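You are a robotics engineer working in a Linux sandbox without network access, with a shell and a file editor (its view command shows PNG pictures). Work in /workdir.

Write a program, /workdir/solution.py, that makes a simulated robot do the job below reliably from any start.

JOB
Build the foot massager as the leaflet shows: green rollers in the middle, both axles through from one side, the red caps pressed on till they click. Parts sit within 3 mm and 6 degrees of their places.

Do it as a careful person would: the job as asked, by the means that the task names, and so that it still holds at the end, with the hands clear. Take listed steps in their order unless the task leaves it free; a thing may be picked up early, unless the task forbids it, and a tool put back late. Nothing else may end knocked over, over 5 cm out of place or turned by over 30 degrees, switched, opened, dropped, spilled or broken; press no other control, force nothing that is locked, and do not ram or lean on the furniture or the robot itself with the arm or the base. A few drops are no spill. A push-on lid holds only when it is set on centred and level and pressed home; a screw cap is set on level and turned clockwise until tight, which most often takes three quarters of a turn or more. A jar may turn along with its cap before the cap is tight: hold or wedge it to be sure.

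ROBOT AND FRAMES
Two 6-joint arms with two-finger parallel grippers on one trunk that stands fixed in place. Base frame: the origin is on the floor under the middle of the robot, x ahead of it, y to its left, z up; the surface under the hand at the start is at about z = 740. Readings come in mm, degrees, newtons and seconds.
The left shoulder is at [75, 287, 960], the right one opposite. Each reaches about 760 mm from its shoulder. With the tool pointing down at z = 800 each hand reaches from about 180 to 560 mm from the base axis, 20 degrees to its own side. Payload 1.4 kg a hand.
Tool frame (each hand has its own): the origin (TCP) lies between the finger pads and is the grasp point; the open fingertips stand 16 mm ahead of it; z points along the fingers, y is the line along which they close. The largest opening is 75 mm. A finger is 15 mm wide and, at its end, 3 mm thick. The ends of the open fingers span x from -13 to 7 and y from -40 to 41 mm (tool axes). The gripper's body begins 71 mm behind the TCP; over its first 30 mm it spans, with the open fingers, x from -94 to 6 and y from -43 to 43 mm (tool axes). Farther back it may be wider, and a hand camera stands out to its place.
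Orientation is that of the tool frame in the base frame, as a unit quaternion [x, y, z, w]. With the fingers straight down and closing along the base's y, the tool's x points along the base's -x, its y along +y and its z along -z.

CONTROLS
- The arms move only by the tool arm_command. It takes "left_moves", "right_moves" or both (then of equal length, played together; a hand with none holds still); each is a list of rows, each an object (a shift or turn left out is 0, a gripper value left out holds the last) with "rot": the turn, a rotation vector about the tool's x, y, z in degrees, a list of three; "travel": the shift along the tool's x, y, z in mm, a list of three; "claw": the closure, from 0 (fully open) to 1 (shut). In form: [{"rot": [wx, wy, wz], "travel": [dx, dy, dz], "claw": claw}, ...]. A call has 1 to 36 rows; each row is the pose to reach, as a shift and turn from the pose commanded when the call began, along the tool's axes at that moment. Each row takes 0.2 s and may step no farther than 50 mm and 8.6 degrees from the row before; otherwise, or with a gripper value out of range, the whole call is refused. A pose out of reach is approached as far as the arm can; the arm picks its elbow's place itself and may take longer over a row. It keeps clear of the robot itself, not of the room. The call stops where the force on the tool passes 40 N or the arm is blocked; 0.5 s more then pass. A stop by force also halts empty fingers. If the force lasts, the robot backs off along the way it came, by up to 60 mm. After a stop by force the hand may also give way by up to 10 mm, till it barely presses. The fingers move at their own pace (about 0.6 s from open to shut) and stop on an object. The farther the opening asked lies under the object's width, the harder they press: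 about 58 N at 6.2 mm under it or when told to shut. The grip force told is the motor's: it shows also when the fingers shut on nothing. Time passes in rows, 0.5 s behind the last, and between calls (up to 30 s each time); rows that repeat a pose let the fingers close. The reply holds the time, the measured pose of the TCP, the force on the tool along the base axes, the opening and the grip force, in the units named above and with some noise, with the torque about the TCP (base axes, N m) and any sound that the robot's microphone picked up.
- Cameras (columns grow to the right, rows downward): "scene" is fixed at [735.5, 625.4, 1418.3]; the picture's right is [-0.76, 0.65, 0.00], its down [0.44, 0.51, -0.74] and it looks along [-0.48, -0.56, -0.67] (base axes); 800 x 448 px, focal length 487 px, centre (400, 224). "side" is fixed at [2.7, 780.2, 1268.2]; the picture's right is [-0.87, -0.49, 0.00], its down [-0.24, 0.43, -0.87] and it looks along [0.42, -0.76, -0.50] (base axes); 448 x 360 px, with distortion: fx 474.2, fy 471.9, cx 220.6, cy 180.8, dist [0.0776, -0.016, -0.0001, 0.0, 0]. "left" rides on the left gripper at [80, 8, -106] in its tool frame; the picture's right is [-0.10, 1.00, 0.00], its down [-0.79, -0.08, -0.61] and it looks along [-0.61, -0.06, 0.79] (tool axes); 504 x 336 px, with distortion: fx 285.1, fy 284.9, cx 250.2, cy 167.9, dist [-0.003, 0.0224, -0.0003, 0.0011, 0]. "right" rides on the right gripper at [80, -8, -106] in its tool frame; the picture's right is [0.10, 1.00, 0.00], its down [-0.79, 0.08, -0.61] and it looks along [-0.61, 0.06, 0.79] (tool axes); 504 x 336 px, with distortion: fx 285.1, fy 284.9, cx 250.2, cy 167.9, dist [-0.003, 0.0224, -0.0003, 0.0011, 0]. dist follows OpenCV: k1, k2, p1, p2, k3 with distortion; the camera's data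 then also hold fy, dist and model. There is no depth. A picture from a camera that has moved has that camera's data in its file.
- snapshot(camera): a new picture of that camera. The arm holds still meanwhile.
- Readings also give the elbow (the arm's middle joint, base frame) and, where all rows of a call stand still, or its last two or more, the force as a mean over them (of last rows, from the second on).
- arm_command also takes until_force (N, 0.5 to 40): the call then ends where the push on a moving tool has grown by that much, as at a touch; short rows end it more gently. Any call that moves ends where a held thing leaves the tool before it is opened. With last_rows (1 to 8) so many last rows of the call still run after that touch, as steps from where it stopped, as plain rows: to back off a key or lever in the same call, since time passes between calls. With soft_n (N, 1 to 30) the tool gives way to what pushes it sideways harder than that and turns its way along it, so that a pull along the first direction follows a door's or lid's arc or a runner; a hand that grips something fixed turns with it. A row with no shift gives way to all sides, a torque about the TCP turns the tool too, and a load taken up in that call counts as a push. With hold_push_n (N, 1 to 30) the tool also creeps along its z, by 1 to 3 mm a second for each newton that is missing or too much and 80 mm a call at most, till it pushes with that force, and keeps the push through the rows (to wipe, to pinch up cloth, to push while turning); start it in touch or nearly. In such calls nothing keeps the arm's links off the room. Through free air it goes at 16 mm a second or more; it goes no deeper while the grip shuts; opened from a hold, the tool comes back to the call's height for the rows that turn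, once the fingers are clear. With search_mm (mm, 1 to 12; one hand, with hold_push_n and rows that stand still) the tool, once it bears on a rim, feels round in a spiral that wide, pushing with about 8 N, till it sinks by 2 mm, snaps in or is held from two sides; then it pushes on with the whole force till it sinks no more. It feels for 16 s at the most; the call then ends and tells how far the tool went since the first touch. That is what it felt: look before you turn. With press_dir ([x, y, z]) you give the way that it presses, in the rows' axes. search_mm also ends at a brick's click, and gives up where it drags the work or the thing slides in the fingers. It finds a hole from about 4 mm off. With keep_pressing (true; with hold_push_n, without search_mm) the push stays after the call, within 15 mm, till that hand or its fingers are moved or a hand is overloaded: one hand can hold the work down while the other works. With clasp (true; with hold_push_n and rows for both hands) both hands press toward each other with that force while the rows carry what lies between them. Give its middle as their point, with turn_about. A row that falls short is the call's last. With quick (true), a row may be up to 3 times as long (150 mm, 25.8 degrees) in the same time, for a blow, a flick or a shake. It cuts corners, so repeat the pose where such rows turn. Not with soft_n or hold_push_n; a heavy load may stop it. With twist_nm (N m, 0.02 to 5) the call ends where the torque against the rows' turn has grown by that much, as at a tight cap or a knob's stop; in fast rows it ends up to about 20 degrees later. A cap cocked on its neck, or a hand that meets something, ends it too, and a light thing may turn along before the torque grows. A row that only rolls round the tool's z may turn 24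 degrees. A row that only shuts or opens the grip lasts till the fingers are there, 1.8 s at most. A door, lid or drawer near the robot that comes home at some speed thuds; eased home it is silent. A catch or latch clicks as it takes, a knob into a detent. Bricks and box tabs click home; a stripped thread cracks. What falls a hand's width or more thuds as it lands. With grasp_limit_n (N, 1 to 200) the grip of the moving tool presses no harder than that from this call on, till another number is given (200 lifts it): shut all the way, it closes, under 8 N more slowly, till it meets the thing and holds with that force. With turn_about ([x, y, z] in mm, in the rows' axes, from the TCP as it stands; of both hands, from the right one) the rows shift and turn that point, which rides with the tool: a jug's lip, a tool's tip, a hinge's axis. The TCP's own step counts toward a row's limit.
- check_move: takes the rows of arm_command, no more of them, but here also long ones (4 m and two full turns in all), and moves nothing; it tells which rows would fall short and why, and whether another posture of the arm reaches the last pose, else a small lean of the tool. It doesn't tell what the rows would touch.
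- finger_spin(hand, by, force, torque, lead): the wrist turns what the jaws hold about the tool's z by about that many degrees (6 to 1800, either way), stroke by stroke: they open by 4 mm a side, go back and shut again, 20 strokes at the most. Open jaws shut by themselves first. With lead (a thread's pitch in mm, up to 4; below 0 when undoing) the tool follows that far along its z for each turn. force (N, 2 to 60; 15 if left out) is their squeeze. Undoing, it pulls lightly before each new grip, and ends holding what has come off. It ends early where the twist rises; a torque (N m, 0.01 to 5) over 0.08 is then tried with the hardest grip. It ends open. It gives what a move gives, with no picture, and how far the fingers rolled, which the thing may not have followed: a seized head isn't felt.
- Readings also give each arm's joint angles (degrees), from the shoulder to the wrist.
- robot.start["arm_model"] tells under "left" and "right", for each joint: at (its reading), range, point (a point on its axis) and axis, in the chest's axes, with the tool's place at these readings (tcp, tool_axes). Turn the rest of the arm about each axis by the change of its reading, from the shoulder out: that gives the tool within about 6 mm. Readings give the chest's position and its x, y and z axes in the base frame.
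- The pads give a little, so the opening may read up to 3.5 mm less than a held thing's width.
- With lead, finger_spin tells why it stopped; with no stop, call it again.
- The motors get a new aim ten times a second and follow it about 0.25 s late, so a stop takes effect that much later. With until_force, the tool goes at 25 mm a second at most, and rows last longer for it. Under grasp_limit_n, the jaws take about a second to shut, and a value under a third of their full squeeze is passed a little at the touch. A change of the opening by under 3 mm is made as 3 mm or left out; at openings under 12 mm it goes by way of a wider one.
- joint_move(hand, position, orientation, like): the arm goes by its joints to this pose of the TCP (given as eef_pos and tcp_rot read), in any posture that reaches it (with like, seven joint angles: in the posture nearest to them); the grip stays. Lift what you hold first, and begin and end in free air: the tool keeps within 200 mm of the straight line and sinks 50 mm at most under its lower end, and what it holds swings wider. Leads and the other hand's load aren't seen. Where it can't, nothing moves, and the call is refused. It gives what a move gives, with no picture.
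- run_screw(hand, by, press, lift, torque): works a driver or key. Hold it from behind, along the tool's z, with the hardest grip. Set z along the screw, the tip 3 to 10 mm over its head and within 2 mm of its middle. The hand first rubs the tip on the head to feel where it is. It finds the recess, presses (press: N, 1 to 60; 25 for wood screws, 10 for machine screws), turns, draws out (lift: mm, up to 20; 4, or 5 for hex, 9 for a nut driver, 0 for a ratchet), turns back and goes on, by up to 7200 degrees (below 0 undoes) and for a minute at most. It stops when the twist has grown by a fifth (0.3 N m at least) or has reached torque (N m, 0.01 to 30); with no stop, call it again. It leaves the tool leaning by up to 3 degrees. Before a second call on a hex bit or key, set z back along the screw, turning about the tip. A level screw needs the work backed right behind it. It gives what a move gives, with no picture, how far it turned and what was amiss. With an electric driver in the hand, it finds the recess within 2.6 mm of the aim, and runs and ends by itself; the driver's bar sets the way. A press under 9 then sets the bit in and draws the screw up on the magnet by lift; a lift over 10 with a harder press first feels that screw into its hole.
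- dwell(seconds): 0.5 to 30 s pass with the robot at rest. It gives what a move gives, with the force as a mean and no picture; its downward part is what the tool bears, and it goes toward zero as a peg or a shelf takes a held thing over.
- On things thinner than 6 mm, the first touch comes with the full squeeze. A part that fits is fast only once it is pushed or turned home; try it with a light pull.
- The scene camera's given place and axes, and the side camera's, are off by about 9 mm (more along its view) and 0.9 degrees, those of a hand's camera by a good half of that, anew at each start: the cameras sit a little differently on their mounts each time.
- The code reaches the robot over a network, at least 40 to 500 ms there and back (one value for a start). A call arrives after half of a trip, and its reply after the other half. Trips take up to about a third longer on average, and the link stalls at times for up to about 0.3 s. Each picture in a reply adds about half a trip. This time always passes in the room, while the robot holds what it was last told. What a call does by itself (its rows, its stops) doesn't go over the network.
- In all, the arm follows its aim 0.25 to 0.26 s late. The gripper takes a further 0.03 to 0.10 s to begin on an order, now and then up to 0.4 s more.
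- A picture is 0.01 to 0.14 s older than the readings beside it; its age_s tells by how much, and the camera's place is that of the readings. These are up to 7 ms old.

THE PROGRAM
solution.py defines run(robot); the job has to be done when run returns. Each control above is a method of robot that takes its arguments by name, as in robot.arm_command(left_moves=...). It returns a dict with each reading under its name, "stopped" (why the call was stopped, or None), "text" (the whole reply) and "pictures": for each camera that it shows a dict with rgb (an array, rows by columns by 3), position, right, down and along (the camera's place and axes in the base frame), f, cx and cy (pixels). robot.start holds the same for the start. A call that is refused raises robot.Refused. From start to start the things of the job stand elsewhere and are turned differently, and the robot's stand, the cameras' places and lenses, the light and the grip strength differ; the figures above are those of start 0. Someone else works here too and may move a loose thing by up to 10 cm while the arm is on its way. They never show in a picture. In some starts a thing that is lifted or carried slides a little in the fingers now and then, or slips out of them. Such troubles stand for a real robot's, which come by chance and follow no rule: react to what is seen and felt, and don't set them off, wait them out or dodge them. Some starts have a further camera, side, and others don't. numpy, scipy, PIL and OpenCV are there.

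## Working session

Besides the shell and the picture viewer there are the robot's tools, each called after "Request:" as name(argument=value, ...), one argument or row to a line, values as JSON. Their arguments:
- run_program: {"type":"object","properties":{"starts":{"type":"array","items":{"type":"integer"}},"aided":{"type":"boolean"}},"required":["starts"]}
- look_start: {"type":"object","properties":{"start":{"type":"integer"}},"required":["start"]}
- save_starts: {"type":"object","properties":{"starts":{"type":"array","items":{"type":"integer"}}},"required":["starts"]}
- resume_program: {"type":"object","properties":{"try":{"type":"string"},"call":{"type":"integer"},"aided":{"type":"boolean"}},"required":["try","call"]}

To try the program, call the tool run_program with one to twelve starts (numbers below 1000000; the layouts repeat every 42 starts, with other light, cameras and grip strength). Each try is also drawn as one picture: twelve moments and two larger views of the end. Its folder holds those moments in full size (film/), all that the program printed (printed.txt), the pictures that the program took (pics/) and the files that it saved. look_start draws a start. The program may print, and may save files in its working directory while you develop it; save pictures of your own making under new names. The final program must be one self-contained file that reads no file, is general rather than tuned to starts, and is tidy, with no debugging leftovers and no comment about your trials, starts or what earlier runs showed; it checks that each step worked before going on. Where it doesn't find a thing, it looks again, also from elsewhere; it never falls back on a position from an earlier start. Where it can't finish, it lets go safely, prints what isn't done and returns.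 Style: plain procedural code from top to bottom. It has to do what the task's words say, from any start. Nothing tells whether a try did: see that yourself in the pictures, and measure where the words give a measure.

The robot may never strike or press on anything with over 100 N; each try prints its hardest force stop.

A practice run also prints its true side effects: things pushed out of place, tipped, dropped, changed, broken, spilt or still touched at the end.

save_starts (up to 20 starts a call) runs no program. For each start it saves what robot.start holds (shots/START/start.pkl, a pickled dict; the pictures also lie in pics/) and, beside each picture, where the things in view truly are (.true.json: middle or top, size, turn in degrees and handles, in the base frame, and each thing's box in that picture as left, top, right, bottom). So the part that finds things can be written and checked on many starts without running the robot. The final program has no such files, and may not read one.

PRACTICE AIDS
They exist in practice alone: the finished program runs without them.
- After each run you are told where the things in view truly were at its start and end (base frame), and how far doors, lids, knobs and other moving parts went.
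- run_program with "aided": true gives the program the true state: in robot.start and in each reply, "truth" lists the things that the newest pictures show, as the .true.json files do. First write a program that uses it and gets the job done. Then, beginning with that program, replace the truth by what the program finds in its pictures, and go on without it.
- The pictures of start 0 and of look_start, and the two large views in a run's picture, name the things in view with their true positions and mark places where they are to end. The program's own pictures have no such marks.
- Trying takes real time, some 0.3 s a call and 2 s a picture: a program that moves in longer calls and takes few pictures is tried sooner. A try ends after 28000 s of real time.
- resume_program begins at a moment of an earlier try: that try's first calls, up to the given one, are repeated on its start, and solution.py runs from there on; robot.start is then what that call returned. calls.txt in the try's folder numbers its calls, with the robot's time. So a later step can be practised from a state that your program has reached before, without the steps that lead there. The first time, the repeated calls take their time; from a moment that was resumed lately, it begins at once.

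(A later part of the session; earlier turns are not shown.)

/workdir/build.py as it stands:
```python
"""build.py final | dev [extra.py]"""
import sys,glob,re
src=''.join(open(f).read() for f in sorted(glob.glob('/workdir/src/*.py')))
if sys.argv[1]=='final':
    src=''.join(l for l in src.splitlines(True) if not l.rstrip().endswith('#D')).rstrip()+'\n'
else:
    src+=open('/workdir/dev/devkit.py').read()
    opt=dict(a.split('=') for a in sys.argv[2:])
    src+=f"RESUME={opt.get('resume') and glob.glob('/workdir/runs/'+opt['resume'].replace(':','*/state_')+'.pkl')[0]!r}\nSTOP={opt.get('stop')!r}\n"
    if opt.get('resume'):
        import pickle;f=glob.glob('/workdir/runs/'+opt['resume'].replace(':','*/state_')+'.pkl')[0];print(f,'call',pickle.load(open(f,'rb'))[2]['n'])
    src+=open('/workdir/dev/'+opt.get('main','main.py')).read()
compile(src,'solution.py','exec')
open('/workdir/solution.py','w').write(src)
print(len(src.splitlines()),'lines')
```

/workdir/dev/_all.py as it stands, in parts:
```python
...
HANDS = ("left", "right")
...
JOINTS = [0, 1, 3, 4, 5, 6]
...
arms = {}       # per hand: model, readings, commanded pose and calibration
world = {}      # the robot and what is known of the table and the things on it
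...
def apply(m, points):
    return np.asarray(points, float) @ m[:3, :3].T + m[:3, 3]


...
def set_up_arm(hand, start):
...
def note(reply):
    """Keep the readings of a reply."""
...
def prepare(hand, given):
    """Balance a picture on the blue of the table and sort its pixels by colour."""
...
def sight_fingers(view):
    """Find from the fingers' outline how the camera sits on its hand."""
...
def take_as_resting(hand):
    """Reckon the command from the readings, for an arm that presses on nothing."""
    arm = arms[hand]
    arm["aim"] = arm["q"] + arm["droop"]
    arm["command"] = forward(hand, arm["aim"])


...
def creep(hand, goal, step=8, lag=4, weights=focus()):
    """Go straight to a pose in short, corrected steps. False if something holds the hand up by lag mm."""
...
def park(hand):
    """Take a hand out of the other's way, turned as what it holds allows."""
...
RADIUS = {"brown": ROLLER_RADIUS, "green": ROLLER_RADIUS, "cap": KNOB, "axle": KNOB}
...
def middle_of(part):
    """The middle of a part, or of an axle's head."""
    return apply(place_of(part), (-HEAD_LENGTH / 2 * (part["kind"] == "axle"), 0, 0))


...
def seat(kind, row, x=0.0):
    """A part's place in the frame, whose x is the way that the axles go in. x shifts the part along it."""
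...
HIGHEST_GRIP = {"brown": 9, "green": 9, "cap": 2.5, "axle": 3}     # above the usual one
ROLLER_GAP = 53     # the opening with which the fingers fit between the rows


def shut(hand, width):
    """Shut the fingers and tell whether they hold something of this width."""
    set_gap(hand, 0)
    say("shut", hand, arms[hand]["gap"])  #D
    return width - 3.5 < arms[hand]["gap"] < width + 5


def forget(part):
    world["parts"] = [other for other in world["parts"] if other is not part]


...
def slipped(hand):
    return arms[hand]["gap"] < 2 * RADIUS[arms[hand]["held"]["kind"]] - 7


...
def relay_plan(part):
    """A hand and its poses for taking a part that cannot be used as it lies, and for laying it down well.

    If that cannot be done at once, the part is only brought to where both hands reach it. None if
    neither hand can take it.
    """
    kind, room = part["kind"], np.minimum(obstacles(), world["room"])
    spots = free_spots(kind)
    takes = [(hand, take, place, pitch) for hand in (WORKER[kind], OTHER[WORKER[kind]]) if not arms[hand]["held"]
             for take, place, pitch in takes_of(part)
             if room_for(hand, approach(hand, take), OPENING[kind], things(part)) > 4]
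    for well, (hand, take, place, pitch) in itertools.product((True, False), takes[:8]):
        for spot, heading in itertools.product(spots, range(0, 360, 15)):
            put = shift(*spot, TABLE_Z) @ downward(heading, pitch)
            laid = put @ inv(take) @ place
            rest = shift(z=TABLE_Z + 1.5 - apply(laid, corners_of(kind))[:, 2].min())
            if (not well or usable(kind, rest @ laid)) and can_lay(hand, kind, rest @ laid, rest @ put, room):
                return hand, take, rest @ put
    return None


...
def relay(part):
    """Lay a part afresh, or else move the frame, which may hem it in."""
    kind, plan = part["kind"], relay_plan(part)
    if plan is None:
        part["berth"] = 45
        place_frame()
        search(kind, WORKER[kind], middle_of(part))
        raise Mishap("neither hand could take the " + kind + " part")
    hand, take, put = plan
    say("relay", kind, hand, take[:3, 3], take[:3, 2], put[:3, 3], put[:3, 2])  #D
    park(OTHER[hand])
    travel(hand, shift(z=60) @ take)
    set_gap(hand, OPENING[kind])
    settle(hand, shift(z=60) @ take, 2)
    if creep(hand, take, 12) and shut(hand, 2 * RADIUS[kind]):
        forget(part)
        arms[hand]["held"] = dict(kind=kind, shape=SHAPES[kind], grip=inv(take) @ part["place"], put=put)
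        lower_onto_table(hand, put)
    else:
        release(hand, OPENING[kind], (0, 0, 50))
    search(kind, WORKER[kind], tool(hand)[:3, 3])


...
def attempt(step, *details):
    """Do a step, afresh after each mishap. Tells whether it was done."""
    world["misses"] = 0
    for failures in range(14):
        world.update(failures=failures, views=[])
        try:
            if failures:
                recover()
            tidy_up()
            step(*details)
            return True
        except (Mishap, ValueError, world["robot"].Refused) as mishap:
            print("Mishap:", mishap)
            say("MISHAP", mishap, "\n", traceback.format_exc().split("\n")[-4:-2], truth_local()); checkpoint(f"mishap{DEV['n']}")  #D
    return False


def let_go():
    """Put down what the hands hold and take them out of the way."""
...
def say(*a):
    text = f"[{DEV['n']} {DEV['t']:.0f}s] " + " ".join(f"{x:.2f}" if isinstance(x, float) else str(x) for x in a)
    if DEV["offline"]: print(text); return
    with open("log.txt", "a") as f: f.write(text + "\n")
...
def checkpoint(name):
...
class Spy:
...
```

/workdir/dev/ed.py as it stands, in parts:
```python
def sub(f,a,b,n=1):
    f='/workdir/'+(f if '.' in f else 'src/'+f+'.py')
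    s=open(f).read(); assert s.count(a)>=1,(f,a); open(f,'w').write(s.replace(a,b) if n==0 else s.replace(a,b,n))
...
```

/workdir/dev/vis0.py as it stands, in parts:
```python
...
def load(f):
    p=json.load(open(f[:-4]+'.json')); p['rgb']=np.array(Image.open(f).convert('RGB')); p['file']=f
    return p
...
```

```bash
cd /workdir && rm -rf /tmp/src_bak9 && cp -r src /tmp/src_bak9 && python3 - <<'E'
import sys; sys.path.insert(0,'dev')
from ed import *
import inspect; print(inspect.getsource(sub))
E
cat dev/devkit.py | head -120; cat dev/main.py; grep -n "def set_up_arm" -A22 src/*.py; grep -n "def note" -A16 src/*.py; grep -n "def snap" -A14 src/*.py
```

```text
def sub(f,a,b,n=1):
    f='/workdir/'+(f if '.' in f else 'src/'+f+'.py')
    s=open(f).read(); assert s.count(a)>=1,(f,a); open(f,'w').write(s.replace(a,b) if n==0 else s.replace(a,b,n))



# ======== development only
import pickle, time, os, sys, traceback
from PIL import Image
np.set_printoptions(precision=1, suppress=True, linewidth=200)
DEV = dict(n=0, trace=[], shown=0, t=0, truth={}, t0=time.time(), offline=False)
PAL = np.array([(0,0,0),(60,90,200),(128,128,128),(240,200,100),(130,60,20),(255,0,0),(0,200,0)], np.uint8)
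def say(*a):
    text = f"[{DEV['n']} {DEV['t']:.0f}s] " + " ".join(f"{x:.2f}" if isinstance(x, float) else str(x) for x in a)
    if DEV["offline"]: print(text); return
    with open("log.txt", "a") as f: f.write(text + "\n")
def trace(hand, path, aims, way, before, touching):
    if 0: DEV["trace"].append(dict(n=DEV["n"], hand=hand, goal=path[-1], aim=aims[-1], way=way, before=before, q=arms[hand]["q"], touching=touching, rows=len(path), droop=arms[hand]["droop"].copy()))
def draw(view, items=(), k=2, gamma=.8, blockers=None, lab=False):
    im = cv2.resize(PAL[view['label']] if lab else (255*(view['rgb'].clip(0,255)/255)**gamma).astype(np.uint8), None, fx=k, fy=k, interpolation=cv2.INTER_NEAREST if lab else cv2.INTER_CUBIC)
    for place, shape in items:
        P, N = outline(view, place, shape, gripper_of(view) if blockers is None else blockers); uv = pixels(view, apply(place, P))
        if len(uv) == 0: continue
        o = find_edges(view, uv, N, shape, 3)
        for u, x in zip(uv, o): cv2.circle(im, tuple(int(round(a)) for a in (u+.5)*k-.5), 1, (255,0,255) if np.isnan(x) else (0,255,255) if abs(x) < 2*shape['rough'] else (255,255,0), -1)
    return im
def show(view, items, name, blockers=None):
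    if DEV["offline"]: return
    Image.fromarray(draw(view, items, blockers=blockers)).save(f"o{DEV['n']:03d}_{name}.jpg", quality=88)
def checkpoint(name):
    keep = {k: v for k, v in world.items() if k != "robot"}
    def slim(v): return {k: (x if k not in ("rgb", "light") else x.astype(np.float16)) for k, x in v.items()}
    memo = {}
    def one(v, full):
        if id(v) not in memo: memo[id(v)] = slim(v) if full else {k: x for k, x in v.items() if k in ("hand", "q")}
        return memo[id(v)]
    keep["views"] = [one(v, name in ("survey", "studied")) for v in world["views"]]
    if name not in ("survey", "studied"): keep["views"] = []
    pickle.dump((arms, keep, DEV), open(f"state_{name}.pkl", "wb")); say("CHECKPOINT", name)
def dump(name, views, **more):
    if DEV["offline"]: return
    slim = [{k: (x if k not in ("rgb", "light") else x.astype(np.float16)) for k, x in v.items()} for v in views]
    keep = {k: v for k, v in world.items() if k in ("frame", "parts")}
    pickle.dump((arms, keep, slim, more, DEV["truth"][max(DEV["truth"])] if DEV["truth"] else None), open(f"d{DEV['n']:03d}_{name}.pkl", "wb"))
def undump(path):
    A, W, V, more, T = pickle.load(open(path, "rb"))
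    arms.clear(); arms.update(A); world.update(W); DEV["truth"] = {0: T} if T else {}
    for v in V:
        for k in ("rgb", "light"): v[k] = v[k].astype(np.float32)
    return V, more
def restore(path):
    A, W, D = pickle.load(open(path, "rb"))
    arms.clear(); arms.update(A); world.update(W); DEV.update({k: D[k] for k in ("n", "t", "truth", "stage") if k in D})
    for s in world["sightings"]: s.update(s.pop("view", {}))
    for v in world["views"]:
        for k in ("rgb", "light"): v[k] = v[k].astype(np.float32)
class Spy:
    def __init__(self, robot): self.robot = robot; self.start = robot.start; self.Refused = robot.Refused; self.see(robot.start)
    def see(self, r):
        DEV["t"] = r.get("t", DEV["t"])
        if "left_force" in r: self.last = r
        if r.get("truth"): DEV["truth"] = {DEV["n"]: r["truth"]}
        if "text" in r and not DEV["offline"]: open("texts.txt", "a").write(f"--- {DEV['n']}\n" + r["text"] + "\n")
        odd = [l for l in r.get("text", "").split("\n") if l and not l.startswith(("t:", "left", "right", "chest", "stops so far"))]
        if odd and "t" in r and DEV["n"]: say("TEXT", odd)
        return r
    def __getattr__(self, name):
        def call(**k):
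            r = getattr(self.robot, name)(**k); DEV["n"] += 1
            if name == "check_move": return r
            return self.see(r)
        return call
def truth(name=""):
    if not DEV["truth"]: return []
    return [(t["name"][:6], t["centre"], t["yaw"], t["tilt"]) for t in DEV["truth"][max(DEV["truth"])] if name in t["name"]]
DEBUG_SQUEEZE = False
def truth_local(only=""):
    """true parts in the true frame's axes"""
    T = DEV["truth"][max(DEV["truth"])] if DEV["truth"] else []
    F = [t for t in T if "frame" in t["name"]]
    if not F: return "no frame"
    yaw = F[0]["yaw"] + (0 if np.sin(F[0]["yaw"] * RAD) < 0 else 180)
    f = flat(*F[0]["centre"][:2], TABLE_Z, yaw)
    return f"frame {F[0]['centre']} {yaw} " + " ".join(f"{t['name'][:4]}{apply(inv(f), t['centre'])}{t['tilt'] if t['tilt'] != 90 else ''}" for t in T if only in t["name"] and "frame" not in t["name"] and norm(apply(inv(f), t["centre"])[:2]) < 130)

NAMES = ["studied", "placed", "row1", "row-1", "squared", "cap1", "cap-1", "spaced"]
def run(robot):
    robot = Spy(robot)
    world.update(robot=robot, frame=np.eye(4), sightings=[], stands=[], views=[], parts=[], sounds=[], failures=0)
    if RESUME: restore(RESUME); note(robot.start) if "left_eef_pos" in robot.start else None
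    else:
        for hand in HANDS: set_up_arm(hand, robot.start)
        note(robot.start)
        for hand in HANDS: sight_fingers(prepare(hand, robot.start["pictures"][hand]))
    skip = bool(RESUME)
    if RESUME and "state_mishap" in RESUME:
        first = DEV["stage"]; recover(); skip = False
    else: first = 0
    try:
        for i, (name, (_, *step)) in enumerate(zip(NAMES, STEPS)):
            if i < first: continue
            if skip: skip = not RESUME.endswith(f"state_{name}.pkl"); continue
            DEV["stage"] = i
            if not attempt(*step): say("NOT DONE", name); print("NOT DONE", name); break
            say("TRUTH", truth_local()); checkpoint(name)
            if name == STOP: break
        else: say("BUILT"); print("BUILT")
        let_go()
    except Exception:
        say(traceback.format_exc()); checkpoint("failed")
    say("real", time.time() - DEV["t0"])
src/a_geom.py:115:def set_up_arm(hand, start):
src/a_geom.py-116-    model = start["arm_model"][hand]
src/a_geom.py-117-    chest = np.array(start["chest position"], float)
src/a_geom.py-118-    axes = np.array(model["axis"], float)[JOINTS]
src/a_geom.py-119-    axes /= norm(axes, axis=1, keepdims=True)
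src/a_geom.py-120-    points = np.array(model["point"], float)[JOINTS] + chest
src/a_geom.py-121-    twists = np.zeros((6, 4, 4))
src/a_geom.py-122-    for twist, axis, point in zip(twists, axes, points):
src/a_geom.py-123-        twist[:3, :3] = cross_matrix(axis)
src/a_geom.py-124-        twist[:3, 3] = np.cross(point, axis)
src/a_geom.py-125-    home = pose(Rotation.from_matrix(np.array(model["tool_axes"]).T).as_matrix(),
src/a_geom.py-126-                np.array(model["tcp"]) + chest)
src/a_geom.py-127-    arms[hand] = dict(axes=axes, points=points, twists=twists, squares=twists @ twists, home=home,
src/a_geom.py-128-                      at=np.array(model["at"], float)[JOINTS],
src/a_geom.py-129-                      limits=np.array(model["range"], float)[JOINTS],
src/a_geom.py-130-                      mount=inv(home) @ given_camera(start["pictures"][hand]), command=home,
src/a_geom.py-131-                      zero=np.zeros(6), mount_error=np.zeros(6), base_error=np.zeros(6), base=np.eye(4),
src/a_geom.py-132-                      droop=np.zeros(6), play=np.zeros(6), claw=0.0, held=None, parked=False)
src/a_geom.py-133-    arms[hand].update(q=arms[hand]["at"].copy(), aim=arms[hand]["at"].copy())
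src/a_geom.py-134-
src/a_geom.py-135-
src/a_geom.py-136-def given_camera(picture):
src/a_geom.py-137-    axes = np.array([picture["right"], picture["down"], picture["along"]], float).T
src/a_geom.py:213:def note(reply):
src/a_geom.py-214-    """Keep the readings of a reply."""
src/a_geom.py-215-    for hand in HANDS:
src/a_geom.py-216-        arm = arms[hand]
src/a_geom.py-217-        q = np.array(reply[hand + "_joint angles"], float)[JOINTS]
src/a_geom.py-218-        now, axes, points = chain(hand, q)
src/a_geom.py-219-        q += np.linalg.pinv(jacobian(axes, points, now[:3, 3])[:3]) @ (reply[hand + "_eef_pos"] - now[:3, 3])
src/a_geom.py-220-        arm["play"][0] = np.clip(arm["q"][0] - q[0], -BACKLASH, BACKLASH)
src/a_geom.py-221-        arm["q"] = q + arm["play"]
src/a_geom.py-222-        arm["gap"] = reply[hand + "_finger_gap"]
src/a_geom.py-223-    for heard in re.findall("heard:.*", reply.get("text", "")):
src/a_geom.py-224-        world["sounds"] += re.findall("snap|click|pop", heard)
src/a_geom.py-225-    return reply
src/a_geom.py-226-
src/a_geom.py-227-
src/c_vision.py:51:def snap(hand):
src/c_vision.py-52-    return mask_gripper(prepare(hand, world["robot"].snapshot(camera=hand)["pictures"][hand]))
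src/c_vision.py-53-
src/c_vision.py-54-
src/c_vision.py-55-def pixels(view, points):
src/c_vision.py-56-    points = apply(view["eye"], points)
src/c_vision.py-57-    depth = np.maximum(points[..., 2], 5.0)
src/c_vision.py-58-    x, y = points[..., 0] / depth, points[..., 1] / depth
src/c_vision.py-59-    k1, k2, p1, p2, k3 = view["dist"]
src/c_vision.py-60-    r = np.minimum(x * x + y * y, 1.5)
src/c_vision.py-61-    scale = 1 + r * (k1 + r * (k2 + r * k3))
src/c_vision.py-62-    return np.stack([x * scale + 2 * p1 * x * y + p2 * (r + 2 * x * x),
src/c_vision.py-63-                     y * scale + p1 * (r + 2 * y * y) + 2 * p2 * x * y], -1) * view["focus"] + view["centre"]
src/c_vision.py-64-
src/c_vision.py-65-
```

```bash
cd /workdir && python3 - <<'E'
import sys; sys.path.insert(0,'dev')
from ed import *
sub('i_handling','''ROLLER_GAP = 53     # the opening with which the fingers fit between the rows
''','''ROLLER_GAP = 53     # the opening with which the fingers fit between the rows
SLIMMEST = 7        # by so much the opening may be under a part's diameter: a roller is shorter than it is wide
''')
sub('i_handling','''def shut(hand, width):
    """Shut the fingers and tell whether they hold something of this width."""''','''def shut(hand, width, less=3.5):
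    """Shut the fingers and tell whether they hold something of this width, or by so much less."""''')
sub('i_handling','return width - 3.5 < arms','return width - less < arms')
sub('i_handling','2 * RADIUS[arms[hand]["held"]["kind"]] - 7','2 * RADIUS[arms[hand]["held"]["kind"]] - SLIMMEST')
sub('i_handling','''    If that cannot be done at once, the part is only brought to where both hands reach it. None if
    neither hand can take it.
''','''    If that cannot be done at once, the part is only brought to where both hands reach it. After a
    fumble, another way of taking it comes first. None if neither hand can take it.
''')
sub('i_handling','''    for well, (hand, take, place, pitch) in itertools.product((True, False), takes[:8]):
''','''    first = 2 * world["fumbles"] % max(len(takes), 1)
    for well, (hand, take, place, pitch) in itertools.product((True, False), (takes[first:] + takes[:first])[:8]):
''')
sub('i_handling','''    if creep(hand, take, 12) and shut(hand, 2 * RADIUS[kind]):
        forget(part)
''','''    gripped = creep(hand, take, 12) and shut(hand, 2 * RADIUS[kind], SLIMMEST)
    world["fumbles"] = 0 if gripped else world["fumbles"] + 1
    if gripped:
        forget(part)
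''')
sub('k_main','''    world["misses"] = 0
    for failures in range(14):''','''    world.update(misses=0, fumbles=0)
    for failures in range(20):''')
E
cat > dev/main_pair.py <<'E'

def run(robot):
    robot = Spy(robot)
    world.update(robot=robot, frame=np.eye(4), sightings=[], stands=[], views=[], parts=[], sounds=[], failures=0)
    st = pickle.load(open('/workdir/runs/064_start192/start.pkl', 'rb'))
    for hand in HANDS: set_up_arm(hand, st)
    note(st)
    for hand in HANDS: sight_fingers(prepare(hand, st["pictures"][hand]))
    r = robot.dwell(seconds=0.5); note(r)
    for hand in HANDS:
        arms[hand]["q"] = np.array(r[hand + "_joint angles"], float)[JOINTS]; note(r); take_as_resting(hand)
    try:
        park("right")
        attempt(look_round)
        say([(p["kind"], p["place"][:3, 3]) for p in world["parts"]])
        world["parts"] = [p for p in world["parts"] if not (abs(apply(inv(world["frame"]), middle_of(p))[:2]) < 100).all()]
        world["parts"] += [dict(kind=k, side=s, seat=seat(k, 1, s * 41)) for k, s in (("brown", -1), ("green", 0), ("brown", 1))] + [dict(kind="axle", seat=seat("axle", 1))]
        world["work place"] = world["frame"]
        say([(p["kind"], middle_of(p)) for p in world["parts"]])
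        print(attempt(fill_row, -1))
        let_go()
    except Exception:
        say(traceback.format_exc()); checkpoint("failed")
E
ls shots | tr '\n' ' '; diff <(cat /tmp/src_bak9/*.py) <(cat src/*.py)
```

```text
0 1 10 11 12 13 14 15 16 17 18 182 19 191 2 20 21 22 23 24 25 26 27 28 29 3 30 31 32 33 34 35 36 37 38 39 4 40 41 42 43 44 5 6 7 8 9 1511a1512
> SLIMMEST = 7        # by so much the opening may be under a part's diameter: a roller is shorter than it is wide
1514,1515c1515,1516
< def shut(hand, width):
<     """Shut the fingers and tell whether they hold something of this width."""
---
> def shut(hand, width, less=3.5):
>     """Shut the fingers and tell whether they hold something of this width, or by so much less."""
1518c1519
<     return width - 3.5 < arms[hand]["gap"] < width + 5
---
>     return width - less < arms[hand]["gap"] < width + 5
1553c1554
<     return arms[hand]["gap"] < 2 * RADIUS[arms[hand]["held"]["kind"]] - 7
---
>     return arms[hand]["gap"] < 2 * RADIUS[arms[hand]["held"]["kind"]] - SLIMMEST
1666,1667c1667,1668
<     If that cannot be done at once, the part is only brought to where both hands reach it. None if
<     neither hand can take it.
---
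>     If that cannot be done at once, the part is only brought to where both hands reach it. After a
>     fumble, another way of taking it comes first. None if neither hand can take it.
1674c1675,1676
<     for well, (hand, take, place, pitch) in itertools.product((True, False), takes[:8]):
---
>     first = 2 * world["fumbles"] % max(len(takes), 1)
>     for well, (hand, take, place, pitch) in itertools.product((True, False), (takes[first:] + takes[:first])[:8]):
1726c1728,1730
<     if creep(hand, take, 12) and shut(hand, 2 * RADIUS[kind]):
---
>     gripped = creep(hand, take, 12) and shut(hand, 2 * RADIUS[kind], SLIMMEST)
>     world["fumbles"] = 0 if gripped else world["fumbles"] + 1
>     if gripped:
2281,2282c2285,2286
<     world["misses"] = 0
<     for failures in range(14):
---
>     world.update(misses=0, fumbles=0)
>     for failures in range(20):
```

Request:
save_starts(
  starts=[192],
)

```text
shots/192: start.pkl, pics/000_scene.true.json, pics/000_right.true.json, pics/000_left.true.json, pics/000_side.true.json
```

```bash
cd /workdir && sed -i "s#/workdir/runs/064_start192/start.pkl#/workdir/shots/192/start.pkl#" dev/main_pair.py && python3 build.py dev main=main_pair.py
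```

```text
2438 lines
```

Request:
resume_program(
  try="064_start192",
  call=322,
)

```text
start 192: the program ran to its end; ended at 1453 s after 330 calls; force stops 0; side effects: none; picture: runs/068_start192/film.png
truly, at the start (base frame, mm): massager frame middle [463.0, 63.0, 767.0], turned 85.0 degrees; ribbed roller middle [426.0, -70.0, 772.0], turned 65.0 degrees; studded roller middle [426.0, -210.0, 772.0], turned -96.0 degrees; ribbed roller middle [351.0, -140.0, 772.0], turned -145.0 degrees; ribbed roller middle [351.0, -210.0, 772.0], turned -158.0 degrees; studded roller middle [351.0, -70.0, 772.0], turned -12.0 degrees; ribbed roller middle [426.0, -140.0, 772.0], turned -96.0 degrees; steel axle middle [254.0, 371.0, 760.0], turned 0.0 degrees; steel axle middle [308.0, 371.0, 760.0], turned 0.0 degrees; axle cap middle [291.0, -111.0, 761.0], turned 90.0 degrees; axle cap middle [291.0, -171.0, 761.0], turned 90.0 degrees; leaflet middle [684.0, 199.0, 873.0], turned -94.0 degrees
truly, at the end (base frame, mm): massager frame middle [274.0, 60.0, 767.0], turned -87.0 degrees; ribbed roller middle [243.0, 19.0, 775.0], turned -178.0 degrees; studded roller middle [426.0, -210.0, 772.0], turned -96.0 degrees; ribbed roller middle [369.0, -309.0, 762.0], turned -178.0 degrees; ribbed roller middle [238.0, 100.0, 774.0], turned 3.0 degrees; studded roller middle [240.0, 61.0, 774.0], turned 3.0 degrees; ribbed roller middle [451.0, 22.0, 762.0], turned -2.0 degrees; steel axle middle [254.0, 371.0, 760.0], turned 0.0 degrees; steel axle middle [241.0, 53.0, 775.0], turned 3.0 degrees; axle cap middle [291.0, -111.0, 761.0], turned 90.0 degrees; axle cap middle [291.0, -171.0, 761.0], turned 90.0 degrees; leaflet middle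 [684.0, 199.0, 873.0], turned -94.0 degrees
Mishap: the brown part had to be laid afresh
Mishap: the right hand has no room at the frame
Mishap: there is no place to lay the brown part down
Mishap: the roller meets something on its way down
Mishap: the frame has moved far
Mishap: there is no place to work within reach of both hands
Mishap: there is no place to work within reach of both hands
Mishap: there is no place to work within reach of both hands
Mishap: there is no place to work within reach of both hands
Mishap: there is no place to work within reach of both hands
Mishap: there is no place to work within reach of both hands
Mishap: there is no place to work within reach of both hands
Mishap: there is no place to work within reach of both hands
Mishap: there is no place to work within reach of both hands
Mishap: there is no place to work within reach of both hands
Mishap: there is no place to work within reach of both hands
Mishap: there is no place to work within reach of both hands
Mishap: there is no place to work within reach of both hands
Mishap: there is no place to work within reach of both hands
Mishap: there is no place to work within reach of both hands
False
```

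```bash
cd /workdir && cp final_v3.py solution.py; d=$(ls -d runs/* | tail -1); grep -v "settle\|look right\|look left\|identify" $d/log.txt | cut -c1-260 | head -90
```

```text
[27 614s] spotted 116.07 [305.2  89.4 741.8]
[29 622s] frame seen right 127 0.98 [ 3.1  1.4  1.1  0.5 -0.7 -0. ]
[31 625s] frame seen right 144 0.98 [ 1.1 -1.1 -0.1  0.3 -0.4  0.2]
[33 629s] frame seen right 147 0.99 [ 2.   0.4 -0.3 -0.  -0.1  0. ]
[35 633s] frame seen right 151 0.99 [ 3.8  0.9 -0.3  0.2 -0.4 -0.1]
[37 637s] frame seen right 147 1.00 [ 0.3 -0.   0.3 -0.6 -0.2  0.1]
[42 652s] frame seen left 162 1.00 [13.3 12.  -0.   1.8 -2.  -1.9]
[44 656s] frame seen left 130 0.82 [-2.8  1.  -1.9  0.5 -0.   0.1]
[46 660s] frame seen left 147 0.99 [ 1.2  3.9 -0.   0.6  0.2 -0.1]
[48 664s] frame seen left 143 0.99 [-0.3 -2.5 -0.3 -0.3  0.1  0.1]
[50 667s] frame seen left 169 1.00 [ 0.3  0.3 -1.3 -0.2  0.2  0. ]
[50 667s] parts [('brown', array([370.5, 107.6, 775.1]), 69), ('brown', array([342.8,  31.5, 777.5]), 67), ('brown', array([ 393.9, -133.8,  771.8]), 93), ('brown', array([ 437.7, -149.7,  766.9]), 90), ('green', array([ 436.4, -220.6,  766.4]), 89), ('green',
[50 667s] [('brown', array([370.5, 107.6, 775.1])), ('brown', array([342.8,  31.5, 777.5])), ('brown', array([ 393.9, -133.8,  771.8])), ('brown', array([ 437.7, -149.7,  766.9])), ('green', array([ 436.4, -220.6,  766.4])), ('green', array([357.2,  70.5, 773.
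[50 667s] [('brown', array([ 393.9, -133.8,  771.8])), ('brown', array([ 437.7, -149.7,  766.9])), ('green', array([ 436.4, -220.6,  766.4])), ('cap', array([ 300.1, -178.5,  754.1])), ('cap', array([ 299. , -114.9,  761.3])), ('axle', array([267.5, 456.2, 756
[54 685s] frame seen right 124 0.99 [-0.3  1.3 -1.3 -0.2  0.1  0. ]
[56 688s] frame seen right 173 0.99 [ 2.3  1.6  0.3 -0.1 -0.2 -0.1]
[56 688s]    seated brown [-39.  33.] 0 0.00 [0. 0. 0. 0. 0. 0.] 
[56 688s]    seated green [ 0. 33.] 0 0.00 [ 0. -0.  0.  0.  0.  0.] 
[56 688s]    seated brown [39. 33.] 0 0.00 [-0. -0.  0.  0.  0.  0.] 
[56 688s] relay brown right [ 393.9 -133.8  779.8] [ 0.  0. -1.] [ 368.  -320.   770.1] [ 0.  0. -1.]
[65 707s] shut right 38.70
[78 733s] MISHAP the brown part had to be laid afresh 
 ['  File "solution.py", line 1784, in fetch', '    raise Mishap("the " + kind + " part had to be laid afresh")'] no frame
[78 733s] CHECKPOINT mishap78
[82 743s] frame seen right 124 1.00 [ 0.8 -0.4 -0.2 -0.3 -0.3 -0.1]
[84 745s] frame seen right 153 1.00 [ 1.7  0.7  0.8 -0.2  0.1 -0.1]
[84 745s]    seated brown [-39.  33.] 0 0.00 [-0.  0.  0.  0.  0. -0.] 
[84 745s]    seated green [ 0. 33.] 0 0.00 [ 0.  0.  0.  0.  0. -0.] 
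[84 745s]    seated brown [39. 33.] 0 0.00 [ 0.  0.  0.  0.  0. -0.] 
[90 761s] close look brown 131 0.80 2 [  1.6   1.9   6.6  -0.9  -7.9 -12.6]
[97 772s] shut right 42.90
[97 772s] grasped 0.00 [ 0.6  0.7 -0.5 -0.  -0.   0.5]
[100 776s] MISHAP the right hand has no room at the frame 
 ['  File "solution.py", line 1332, in lean_at', '    raise Mishap("the " + hand + " hand has no room at the frame")'] no frame
[100 776s] CHECKPOINT mishap100
[102 779s] work place [340.  80.] -110.00 9.24 7.25 8
[102 779s] frame at [325.6  85.6  69.1] cost inf 9.24
[102 779s] carry 1 0.50 -179.09 1 0.00 (np.float64(40.0), 'left') [ 0. -0. -1.]
[105 788s] frame seen left 139 0.94 [-0.1 -1.2 -0.2  0.   0.2 -0.1]
[112 798s] shut left 13.80
[116 810s] carried 13.80 [ 3.9  0.2  0.1 -0.1  0.8  0.8]
[120 818s] frame seen left 112 0.97 [ 1.3  1.5 -0.4 -0.  -0.2  0.1]
[120 818s] frame at [343.9  86.2 -21.2] cost 24.76 9.21
[120 818s] carry 1 1 -88.84 1 0.00 (np.float64(40.0), 'left') [ 0.  0. -1.]
[122 824s] frame seen left 169 1.00 [-0.1  1.1 -0.2 -0.5 -0.2 -0.1]
[128 833s] shut left 13.80
[132 846s] carried 13.80 [ 3.5 -1.   2.1  0.   0.4  0.6]
[136 852s] frame seen left 159 0.89 [-0.3  3.2  0.1 -0.5 -0.1 -0.2]
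[136 852s] frame at [ 339.8   79.2 -110.7] cost 9.23 9.20
[138 858s] frame seen left 119 0.95 [-1.2 -0.   0.4  0.6  0.1  0.1]
[140 862s] frame seen left 161 0.85 [ 0.3 -0.2  0.1  0.1  0.1  0.1]
[142 866s] frame seen left 158 0.89 [-0.7 -0.   0.1 -0.5 -0.  -0. ]
[144 870s] frame seen left 222 0.98 [0.2 0.7 0.9 0.5 0.1 0.1]
[146 874s] frame seen left 162 1.00 [ 0.3 -0.8 -0.4 -0.   0.3  0. ]
[149 884s] frame seen right 118 1.00 [ 0.6 -0.3 -0.  -0.  -0.1 -0. ]
[151 888s] frame seen right 152 0.96 [-0.5  1.2  0.8  0.2  0.6  0.1]
[153 892s] frame seen right 91 1.00 [ 0.2 -0.  -1.5 -0.2 -0.4 -0. ]
[155 896s] frame seen right 97 0.91 [-1.2 -0.1  0.2  0.1 -0.2  0.2]
[157 900s] frame seen right 109 0.98 [-0.   0.8 -0.6  0.2 -0.1  0.1]
[157 900s] misfits [2, 4, 10, 5, 5, 1, 2, 1, 1, 2, 10, 1, 1, 6, 5, 2, 4, 2, 1, 3, 3, 1, 1, 3, 3, 1, 1, 4, 3, 3, 1] [array([-0.1, -0.2,  0.6, -3.4, -1.4,  1.8]), array([-0.2,  0.1,  0.9, -2. ,  2.2,  0.1])]
[159 905s] frame seen right 120 1.00 [-2.  -0.4 -1.1 -0.2  0.3  0.1]
[159 905s] held seen 0 1 34 0.40 0 [ 0. -0.  0.  0.  0. -0.]
[159 905s] held seen 4 1 36 0.50 0 [-0.2 -0.4  1.8  0.   4.   0. ]
[159 905s] held seen -4 1 34 0.38 0 [ 0.3  0.   0.3  0.  -4.  -0. ]
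[159 905s] held seen 8 1 38 0.60 1 [-0.4 -0.5  1.8  0.   8.   0. ]
[159 905s] held seen -8 1 30 0.32 0 [ 0.6  0.   0.7  0.  -8.  -0. ]
[159 905s] held seen 12 1 42 0.66 1 [-0.6 -0.4  1.6  0.  12.   0.1]
[159 905s] held seen -12 1 30 0.33 0 [  0.8   0.    1.    0.  -12.    0. ]
[159 905s] held seen 17 1 38 0.58 1 [-1.  -0.4  0.9  0.  17.1  0. ]
[159 905s] held seen -17 1 28 0.30 0 [  1.1   0.    1.5   0.  -17.    0. ]
[159 905s] held seen 22 1 42 0.68 1 [-1.6 -0.6 -0.   0.  22.   0. ]
[159 905s] held seen 28 1 44 0.66 1 [-2.3 -0.9 -0.7  0.  28.   0.1]
[159 905s] held seen 34 1 44 0.69 1 [-3.2 -0.9 -1.4  0.  34.   0.1]
[164 913s] creep held up 0 7 [1.3 2.4 5.8]
[173 923s] creep held up 0 7 [1.8 3.4 6.1]
[178 929s] creep held up 0 7 [1.3 2.9 5.5]
[179 930s] MISHAP there is no place to lay the brown part down 
 ['  File "solution.py", line 1704, in put_down', '    raise Mishap("there is no place to lay the " + kind + " part down")'] no frame
[179 930s] CHECKPOINT mishap179
[183 937s] frame not in view
[185 944s] frame seen right 75 0.99 [-0.2  0.8 -1.1  0.3 -0.4 -0. ]
[187 950s] frame seen right 97 0.72 [-0.9  0.7  2.4 -0.2  0.   1.3]
[187 950s] held seen 0 1 34 0.39 0 [-0.  0.  0.  0. -0. -0.]
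[187 950s] held seen 4 1 35 0.40 0 [-0.3  0.  -0.3  0.   4.  -0. ]
[187 950s] held seen -4 1 30 0.36 0 [ 0.3 -0.   0.3 -0.  -4.   0. ]
[187 950s] held seen 8 1 31 0.36 0 [-0.6  0.  -0.6  0.   8.  -0. ]
[187 950s] held seen -8 1 29 0.35 0 [ 0.6 -0.   0.6 -0.  -8.   0. ]
[187 950s] held seen 12 1 32 0.36 0 [-1.   0.  -0.8  0.  12.  -0. ]
[187 950s] held seen -12 1 35 0.44 0 [  0.5  -0.1   2.1  -0.  -12.4   0. ]
[187 950s] held seen 17 1 33 0.37 0 [-1.4  0.  -1.1  0.  17.  -0. ]
```

```bash
cd /workdir && d=$(ls -d runs/* | tail -1); grep -v "settle\|look right\|look left\|identify\|held seen\|File " $d/log.txt | cut -c1-200 | sed -n 66,135p; cat src/h_frame.py
```

```text
[185 944s] frame seen right 75 0.99 [-0.2  0.8 -1.1  0.3 -0.4 -0. ]
[187 950s] frame seen right 97 0.72 [-0.9  0.7  2.4 -0.2  0.   1.3]
[189 954s] frame seen left 85 0.83 [ 0.9  0.1  0.3  0.2  0.1 -0.2]
[191 957s] frame seen left 72 0.99 [ 0.1 -3.2 -0.9 -0.4 -0.1 -0. ]
[192 959s] HALT None ['right hand out of reach, approached as far as the arm can: row 2 (row 2: the arm would meet the other arm; short by 2.0 mm and 6.0 degrees)']
[195 962s] creep held up 0 7 [2.9 3.3 5.6]
[196 963s] HALT None ['right hand out of reach, approached as far as the arm can: row 1 (row 1: the arm would meet the other arm; short by 11.0 mm and 1.0 degrees)']
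[197 964s] HALT None ['right hand out of reach, approached as far as the arm can: row 1 (row 1: the arm would meet the other arm; short by 6.0 mm and 5.0 degrees)']
[200 967s] creep held up 0 7 [1.9 2.9 5.9]
[201 968s] HALT None ['right hand out of reach, approached as far as the arm can: row 1 (row 1: the arm would meet the other arm; short by 18.0 mm and 1.0 degrees)']
[202 969s] HALT None ['right hand out of reach, approached as far as the arm can: row 1 (row 1: the arm would meet the other arm; short by 17.0 mm and 4.0 degrees)']
[205 973s] creep held up 0 7 [1.9 3.2 5.9]
[206 974s] HALT None ['right hand out of reach, approached as far as the arm can: row 1 (row 1: the arm would meet the other arm; short by 16.0 mm and 1.0 degrees)']
[207 977s] put down brown True [464.  20.] 90
[211 985s] creep held up 0 3 [-0.2 -2.3 -2. ]
[226 1020s] MISHAP the roller meets something on its way down 
[226 1020s] CHECKPOINT mishap226
[231 1035s] frame seen right 167 0.99 [ 0.2  0.3 -0.2 -0.4  0.3 -0.1]
[233 1037s] frame seen right 148 0.95 [ 2.2 -0.3  0.3 -0.3  0.1  0.2]
[233 1037s]    seated brown [-39.  33.] 0 0.00 [0. 0. 0. 0. 0. 0.] 
[233 1037s]    seated green [ 0. 33.] 0 0.00 [0. 0. 0. 0. 0. 0.] 
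[233 1037s]    seated brown [39. 33.] 0 0.00 [ 0. -0.  0.  0.  0.  0.] 
[238 1048s] close look brown 105 0.93 2 [-0.6  0.3  0.4  0.   0.  -2.1]
[243 1056s] shut right 42.40
[243 1056s] grasped 0.00 [ 1.1 -0.5 -0.3  0.   0.1 -0.1]
[248 1064s] frame not in view
[250 1069s] frame not in view
[252 1073s] frame not in view
[254 1079s] frame not in view
[279 1121s] spotted 34.30 [ 346.9 -111.   737.4]
[279 1121s] MISHAP the frame has moved far 
[279 1121s] CHECKPOINT mishap279
[281 1130s] MISHAP there is no place to work within reach of both hands 
[281 1130s] CHECKPOINT mishap281
[283 1148s] MISHAP there is no place to work within reach of both hands 
[283 1148s] CHECKPOINT mishap283
[285 1166s] MISHAP there is no place to work within reach of both hands 
[285 1166s] CHECKPOINT mishap285
[288 1188s] put down brown True [256.  20.] 90
[294 1200s] creep held up 1 4 [-2.6 -2.7  3.1]
[302 1217s] MISHAP there is no place to work within reach of both hands 
[302 1217s] CHECKPOINT mishap302
[304 1237s] MISHAP there is no place to work within reach of both hands 
[304 1237s] CHECKPOINT mishap304
[306 1256s] MISHAP there is no place to work within reach of both hands 
[306 1256s] CHECKPOINT mishap306
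[308 1275s] MISHAP there is no place to work within reach of both hands 
[308 1275s] CHECKPOINT mishap308
[310 1294s] MISHAP there is no place to work within reach of both hands 
[310 1294s] CHECKPOINT mishap310
[312 1313s] MISHAP there is no place to work within reach of both hands 
[312 1313s] CHECKPOINT mishap312
[314 1332s] MISHAP there is no place to work within reach of both hands 
[314 1332s] CHECKPOINT mishap314
[316 1351s] MISHAP there is no place to work within reach of both hands 
[316 1351s] CHECKPOINT mishap316
[318 1369s] MISHAP there is no place to work within reach of both hands 
[318 1369s] CHECKPOINT mishap318
[320 1388s] MISHAP there is no place to work within reach of both hands 
[320 1388s] CHECKPOINT mishap320
[322 1406s] MISHAP there is no place to work within reach of both hands 
[322 1406s] CHECKPOINT mishap322
[324 1425s] MISHAP there is no place to work within reach of both hands 
[324 1425s] CHECKPOINT mishap324
# ---------------------------------------------------------------- grips and the place of work

# The tool's pose on a level part. The axle is held with the camera on the side of its tip, and the
# cap high up, above the slats of its cradle.
HOLD = {"brown": shift(-5, 0, 5) @ downward(0, 20), "green": shift(-5, 0, 5) @ downward(0, 20),
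        "cap": shift(-10, 0, 11.5) @ downward(0, 35), "axle": shift(-12, 0, 7) @ downward(180, -15)}
BACKING = shift(-21, 0, 6) @ downward(0, 35)     # on the head of a seated axle
WORKER = {"brown": "right", "green": "right", "cap": "right", "axle": "left"}
LEANS = (0, 8, -8, 16, -16, 24, -24, 32, -32)
AMPLE_ROOM = 9                                   # degrees from a joint's stop
ROWS = (1, -1)
ROLLERS = ("brown", "green")
PITCH = 40.7                                     # from one roller to the next
OUTER_SEAT = CHEEK_IN - ROLLER_LENGTH / 2        # of a roller that touches its cheek
AXLE_TRAVEL = SHAFT_LENGTH + 18
FOOTPRINT = np.array([(x, y, 0) for x in np.linspace(-76, 76, 9) for y in np.linspace(-70, 70, 9)])
CORRIDOR = np.array([(x, y, 0) for x in np.arange(-280, -76, 12) for y in np.linspace(-53, 53, 9)])
ENDS = np.array([(x, y, 0) for x in (-100, -88, 88, 100) for y in np.linspace(-53, 53, 9)])
LONGEST_LEVER = 395                              # at which a shoulder can still press a cap on


def seat(kind, row, x=0.0):
    """A part's place in the frame, whose x is the way that the axles go in. x shifts the part along it."""
    if kind == "axle":
        return shift(x - CHEEK_OUT, row * ROW, BORE)
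    if kind == "cap":
        return shift(x + CHEEK_OUT + CAP_LENGTH / 2, row * ROW, BORE + 0.5) @ turn(z=180)
    return shift(x, row * ROW, BORE - 1) @ turn(z=180)


def room_for(hand, tools, gap, bodies=()):
    """Degrees that the joints have to spare at these poses, or 0 if the hand would touch something."""
    room = 90.0
    for each in tools:
        q = joints_for(hand, each)
        if q is None:
            return 0.0
        room = min(room, joint_room(hand, q))
    points = np.vstack([apply(each, hand_points(gap)) for each in tools])
    return room if aloft(points, TABLE_Z) and clearance(points, bodies) > 0 else 0.0


def lean_merit(hand, places, hold, gap, bodies, lean):
    """How well the hand can hold a part at these places, rolled by lean about its axis, or 0 if not at all.

    The hand has to get there from above the first of them.
    """
    above = shift(z=max(0, CLEAR_HEIGHT + 6 + ROLLER_RADIUS - places[0][2, 3])) @ places[0]
    above, *tools = (place @ turn(x=lean) @ hold for place in (above, *places))
    room = room_for(hand, tools, gap, bodies)
    if room > 3:
        room = min(room, 2 * room_for(hand, [raised(hand, above)], gap) - 4)
    return min(room, AMPLE_ROOM) + 0.3 * (40 - abs(lean)) if room > 3 else 0


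def best_lean(hand, places, hold, gap=45, bodies=()):
    """The roll about a part's axis, as slight as leaves the joints some room, for holding it there, or None."""
    best, most = None, 0
    for lean in LEANS:
        if most >= AMPLE_ROOM + 0.3 * (40 - abs(lean)):
            break
        merit = lean_merit(hand, places, hold, gap, bodies, lean)
        if merit > most:
            best, most = lean, merit
    return best


def lean_at(hand, seats, hold, gap=45, bodies=()):
    """The lean for working at these places in the frame. A finger may graze the bodies if it has to."""
    places = [world["frame"] @ each for each in seats]
    for avoided in (bodies, ()):
        lean = best_lean(hand, places, hold, gap, avoided)
        if lean is not None:
            return lean
    raise Mishap("the " + hand + " hand has no room at the frame")


def threaded():
    return len(seated(["axle"])) == len(ROWS)


def within_reach(frame, spare):
    """Whether the hands can fit every part with the frame standing there, with some lean to spare."""
    jobs = [("left", "axle", HOLD["axle"], -AXLE_TRAVEL - 10, 10, 32),
            ("right", "brown", HOLD["brown"], OUTER_SEAT, -OUTER_SEAT, 16),
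            ("right", "cap", HOLD["cap"], 40, -10, 24), ("left", "axle", BACKING, -25, 10, 32)]
    for (hand, kind, hold, first, last, most), row in itertools.product(jobs[threaded():], ROWS):
        lean = best_lean(hand, [frame @ seat(kind, row, x) for x in (first, last)], hold)
        if lean is None or abs(lean) > most - spare:
            return False
    return True


def obstacles():
    """A map of the distance to the tray, the rack, the leaflet and the loose parts."""
    layer = np.minimum(world["stock"], world["leaflet"] - 10)
    for part in loose():
        shaft = [(apply(part["place"], (x, 0, 0)), 4) for x in range(0, 171, 8) if part["kind"] == "axle"]
        for point, radius in [(middle_of(part), 1.2 * RADIUS[part["kind"]] + part.get("berth", 0))] + shaft:
            layer = np.minimum(layer, norm(GRID - point[:2], axis=2) - radius)
    return layer


def leverage(frames):
    """The longest lever that a push along an axle has about a shoulder, for each place of the frame."""
    return ROW + np.max([abs(((frames[:, :2, 3] - arms[hand]["points"][0, :2]) * frames[:, :2, 1]).sum(1))
                         for hand in HANDS], 0)


def work_cost(frames):
    """How unsuitable places of the frame are: far from the shoulders, askew, cramped, or far to draw it to."""
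    layer = obstacles()
    rim = on_map(world["room"], apply_each(frames, 0.8 * FOOTPRINT)).min(1)
    room, ends = (on_map(layer, apply_each(frames, points), 99).min(1)
                  for points in (FOOTPRINT, ENDS if threaded() else CORRIDOR))
    cost = (wrap(np.arctan2(frames[:, 1, 0], frames[:, 0, 0]) / RAD + 95) / 20) ** 2
    cost += threaded() * (np.maximum(leverage(frames) - LONGEST_LEVER + 40, 0) / 20) ** 2
    cost += bool(seated()) * (norm(frames[:, :2, 3] - world["frame"][:2, 3], axis=1) / 80) ** 2
    for hand, xs in (("left", (-100, -100 if threaded() else -270)), ("right", (-20, 100))):
        grips = apply_each(frames, np.array([(x, row * ROW, 0) for x in xs for row in ROWS]))
        cost += (np.maximum(norm(grips[..., :2] - arms[hand]["points"][0, :2], axis=2).max(1) - 380, 0) / 70) ** 2
    cost += sum((np.maximum(ample - have, 0) / 15) ** 2 for ample, have in ((50, rim), (35, room), (28, ends)))
    return np.where((rim > 5) & (room > 6) & (ends > 4), cost, np.inf)


def choose_work_place():
    frames = np.array([on_table(x, y, yaw) for x in range(280, 620, 10) for y in range(-120, 240, 10)
                       for yaw in range(-130, -69, 5)])
    cost = work_cost(frames)
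    best = np.argsort(cost)[:min(300, np.isfinite(cost).sum())]
    for _, spare, i in sorted((cost[i] - spare / 2, spare, i) for i in best for spare in (8, 0)):
        if within_reach(frames[i], spare):
            say("work place", frames[i][:2, 3], yaw_of(frames[i]), cost[i], cost.min(), spare)  #D
            return frames[i]
    raise Mishap("there is no place to work within reach of both hands")


# ---------------------------------------------------------------- moving the frame

CHEEK_HOLDS = [shift(side * (CHEEK_IN + CHEEK_OUT) / 2, 0, 40) @ downward(heading, pitch)
               for side in (1, -1) for heading in (90, -90) for pitch in (0, 15, 30, -15)]
CHEEK_GAP = 44
HALTS = ((1, 1), (1, 0.5), (0.5, 0.5), (1, 0), (0.5, 0))      # shares of the way and of the turn


def carry_plan(goal):
    """A hand, its hold on a cheek and the frame's places on the way to the goal, or to a halt before it.

    A frame with parts in it is taken by the top of the cheek, and drawn over the table.
    """
    start, room, loaded = world["frame"], obstacles(), bool(seated())
    spin = wrap(yaw_of(goal) - yaw_of(start), 360 if loaded else 180)
    spins = [spin] if loaded else [spin, spin - 180 * np.sign(spin)]
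    holds = [shift(z=17 * loaded) @ hold for hold in CHEEK_HOLDS]
    for (shifted, turned), whole, delay in itertools.product(HALTS, spins, (1, 3)):
        places = [flat(*(start[:3, 3] + (goal - start)[:3, 3] * shifted * share),
                       yaw_of(start) + whole * turned * share ** delay) for share in np.linspace(0, 1, 9)]
        footprints = np.array([apply(place, FOOTPRINT) for place in places])
        least = min(12, on_map(world["leaflet"], footprints[0]).min() - 3)
        if on_map(world["leaflet"], footprints).min() < least or on_map(room, footprints[-1]).min() < 6:
            continue
        if on_map(world["room"], apply(places[-1], 0.8 * FOOTPRINT)).min() < 5:
            continue
        lift = shift(z=0 if loaded else 14 if on_map(room, footprints[1:]).min() > 8 else 62)
        places = [start] + [lift @ place for place in places] + places[-1:]
        stops = [shift(z=45) @ start, *places, shift(z=45) @ places[-1]]
        options = [(room_for(hand, [place @ hold for place in stops], 45), hand, hold)
                   for hand in HANDS if not arms[hand]["held"] for hold in holds
                   if clearance(apply(start @ hold, hand_points(CHEEK_GAP)), things()[1:]) > 0]
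        options = [(min(15, spare) - 25 * hold[2, 2], hand, hold) for spare, hand, hold in options if spare]
        if options:
            say("carry", shifted, turned, whole, delay, lift[2, 3], max(options, key=lambda option: option[0])[:2], max(options, key=lambda option: option[0])[2][:3, 2])  #D
            return *max(options, key=lambda option: option[0])[1:], places
    raise Mishap("neither hand can move the frame")


def touched_frame(place=None):
    """The frame may have moved: the next pictures tell afresh where it stands."""
    add_stand(world["frame"] if place is None else place)


def see_frame(hand, heading=None, x=0):
    """Look at the frame, from further sides if need be, and over the whole table at last."""
    park(OTHER[hand])
    middle = apply(world["frame"], (x, 0, 25))
    heading = bearing(hand, middle) if heading is None else heading
    for swerve, tilt, distance in ((0, 25, 285), (40, 20, 380), (-40, 20, 380)):
        view = look(hand, middle, heading + swerve, tilt, distance, 23)
        if view and take_in_frame(view):
            return view
    if not find_frame(survey(hand) + survey(OTHER[hand])):
        raise Mishap("the frame is not to be seen")
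    raise Mishap("the frame has moved far")


def haul(hand, q):
    """Reach these joint angles against the table's friction, and then let up."""
    arm = arms[hand]
    for _ in range(4):
        if gap_between(tool(hand), tool(hand, q))[0] > 4:
            command({hand: list(np.linspace(arm["aim"], arm["aim"] + 0.7 * (q - arm["q"]), 4)[1:])}, 1)
    command({hand: list(np.linspace(arm["aim"], arm["q"] + arm["droop"], 4)[1:])}, 1)


def carry_frame(goal):
    hand, hold, places = carry_plan(goal)
    see_frame(hand, yaw_of(places[0] @ hold @ turn(y=180)))
    if not close(places[0], world["frame"], 15, 8):
        return
    grasp = world["frame"] @ hold
    travel(hand, shift(z=45) @ grasp)
    set_gap(hand, CHEEK_GAP)
    settle(hand, shift(z=45) @ grasp, 2)
    touched_frame()
    if creep(hand, grasp, 15) and shut(hand, CHEEK_OUT - CHEEK_IN):
        path = [arms[hand]["q"]]
        for place in places[1:-1]:
            path += line(hand, path[-1], place @ hold, 20)
        if not follow(hand, path[1:], touching=True):
            move(hand, pose(tool(hand)[:3, :3], np.r_[tool(hand)[:2, 3], grasp[2, 3]]), 4, touching=True)
        elif seated():
            haul(hand, path[-1])
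        else:
            move(hand, shift(z=-1.5) @ places[-1] @ hold, 3, touching=True)
        say("carried", arms[hand]["gap"], to_step(inv(places[-1] @ hold) @ tool(hand)))  #D
        touched_frame(tool(hand) @ inv(hold))
    release(hand, CHEEK_GAP, (0, 0, 45))
    see_frame(hand)


def face_frame():
    """Call that way the frame's x which leads to the robot's right."""
    if world["frame"][1, 0] > 0 and not seated():
        touched_frame(world["frame"] @ turn(z=180))


def place_frame():
    """Bring the frame to where both hands can work on it."""
    goal = choose_work_place()
    for tolerance in (1.5, 3, 5, 8, 12, 20):
        face_frame()
        now, best = work_cost(np.array([world["frame"], goal]))
        say("frame at", world["stands"][-1], "cost", now, best)  #D
        if close(world["frame"], goal, 6, 3) or now < best + tolerance and within_reach(world["frame"], 0):
            return
        carry_frame(goal)
    raise Mishap("the frame doesn't come to the place of work")
```

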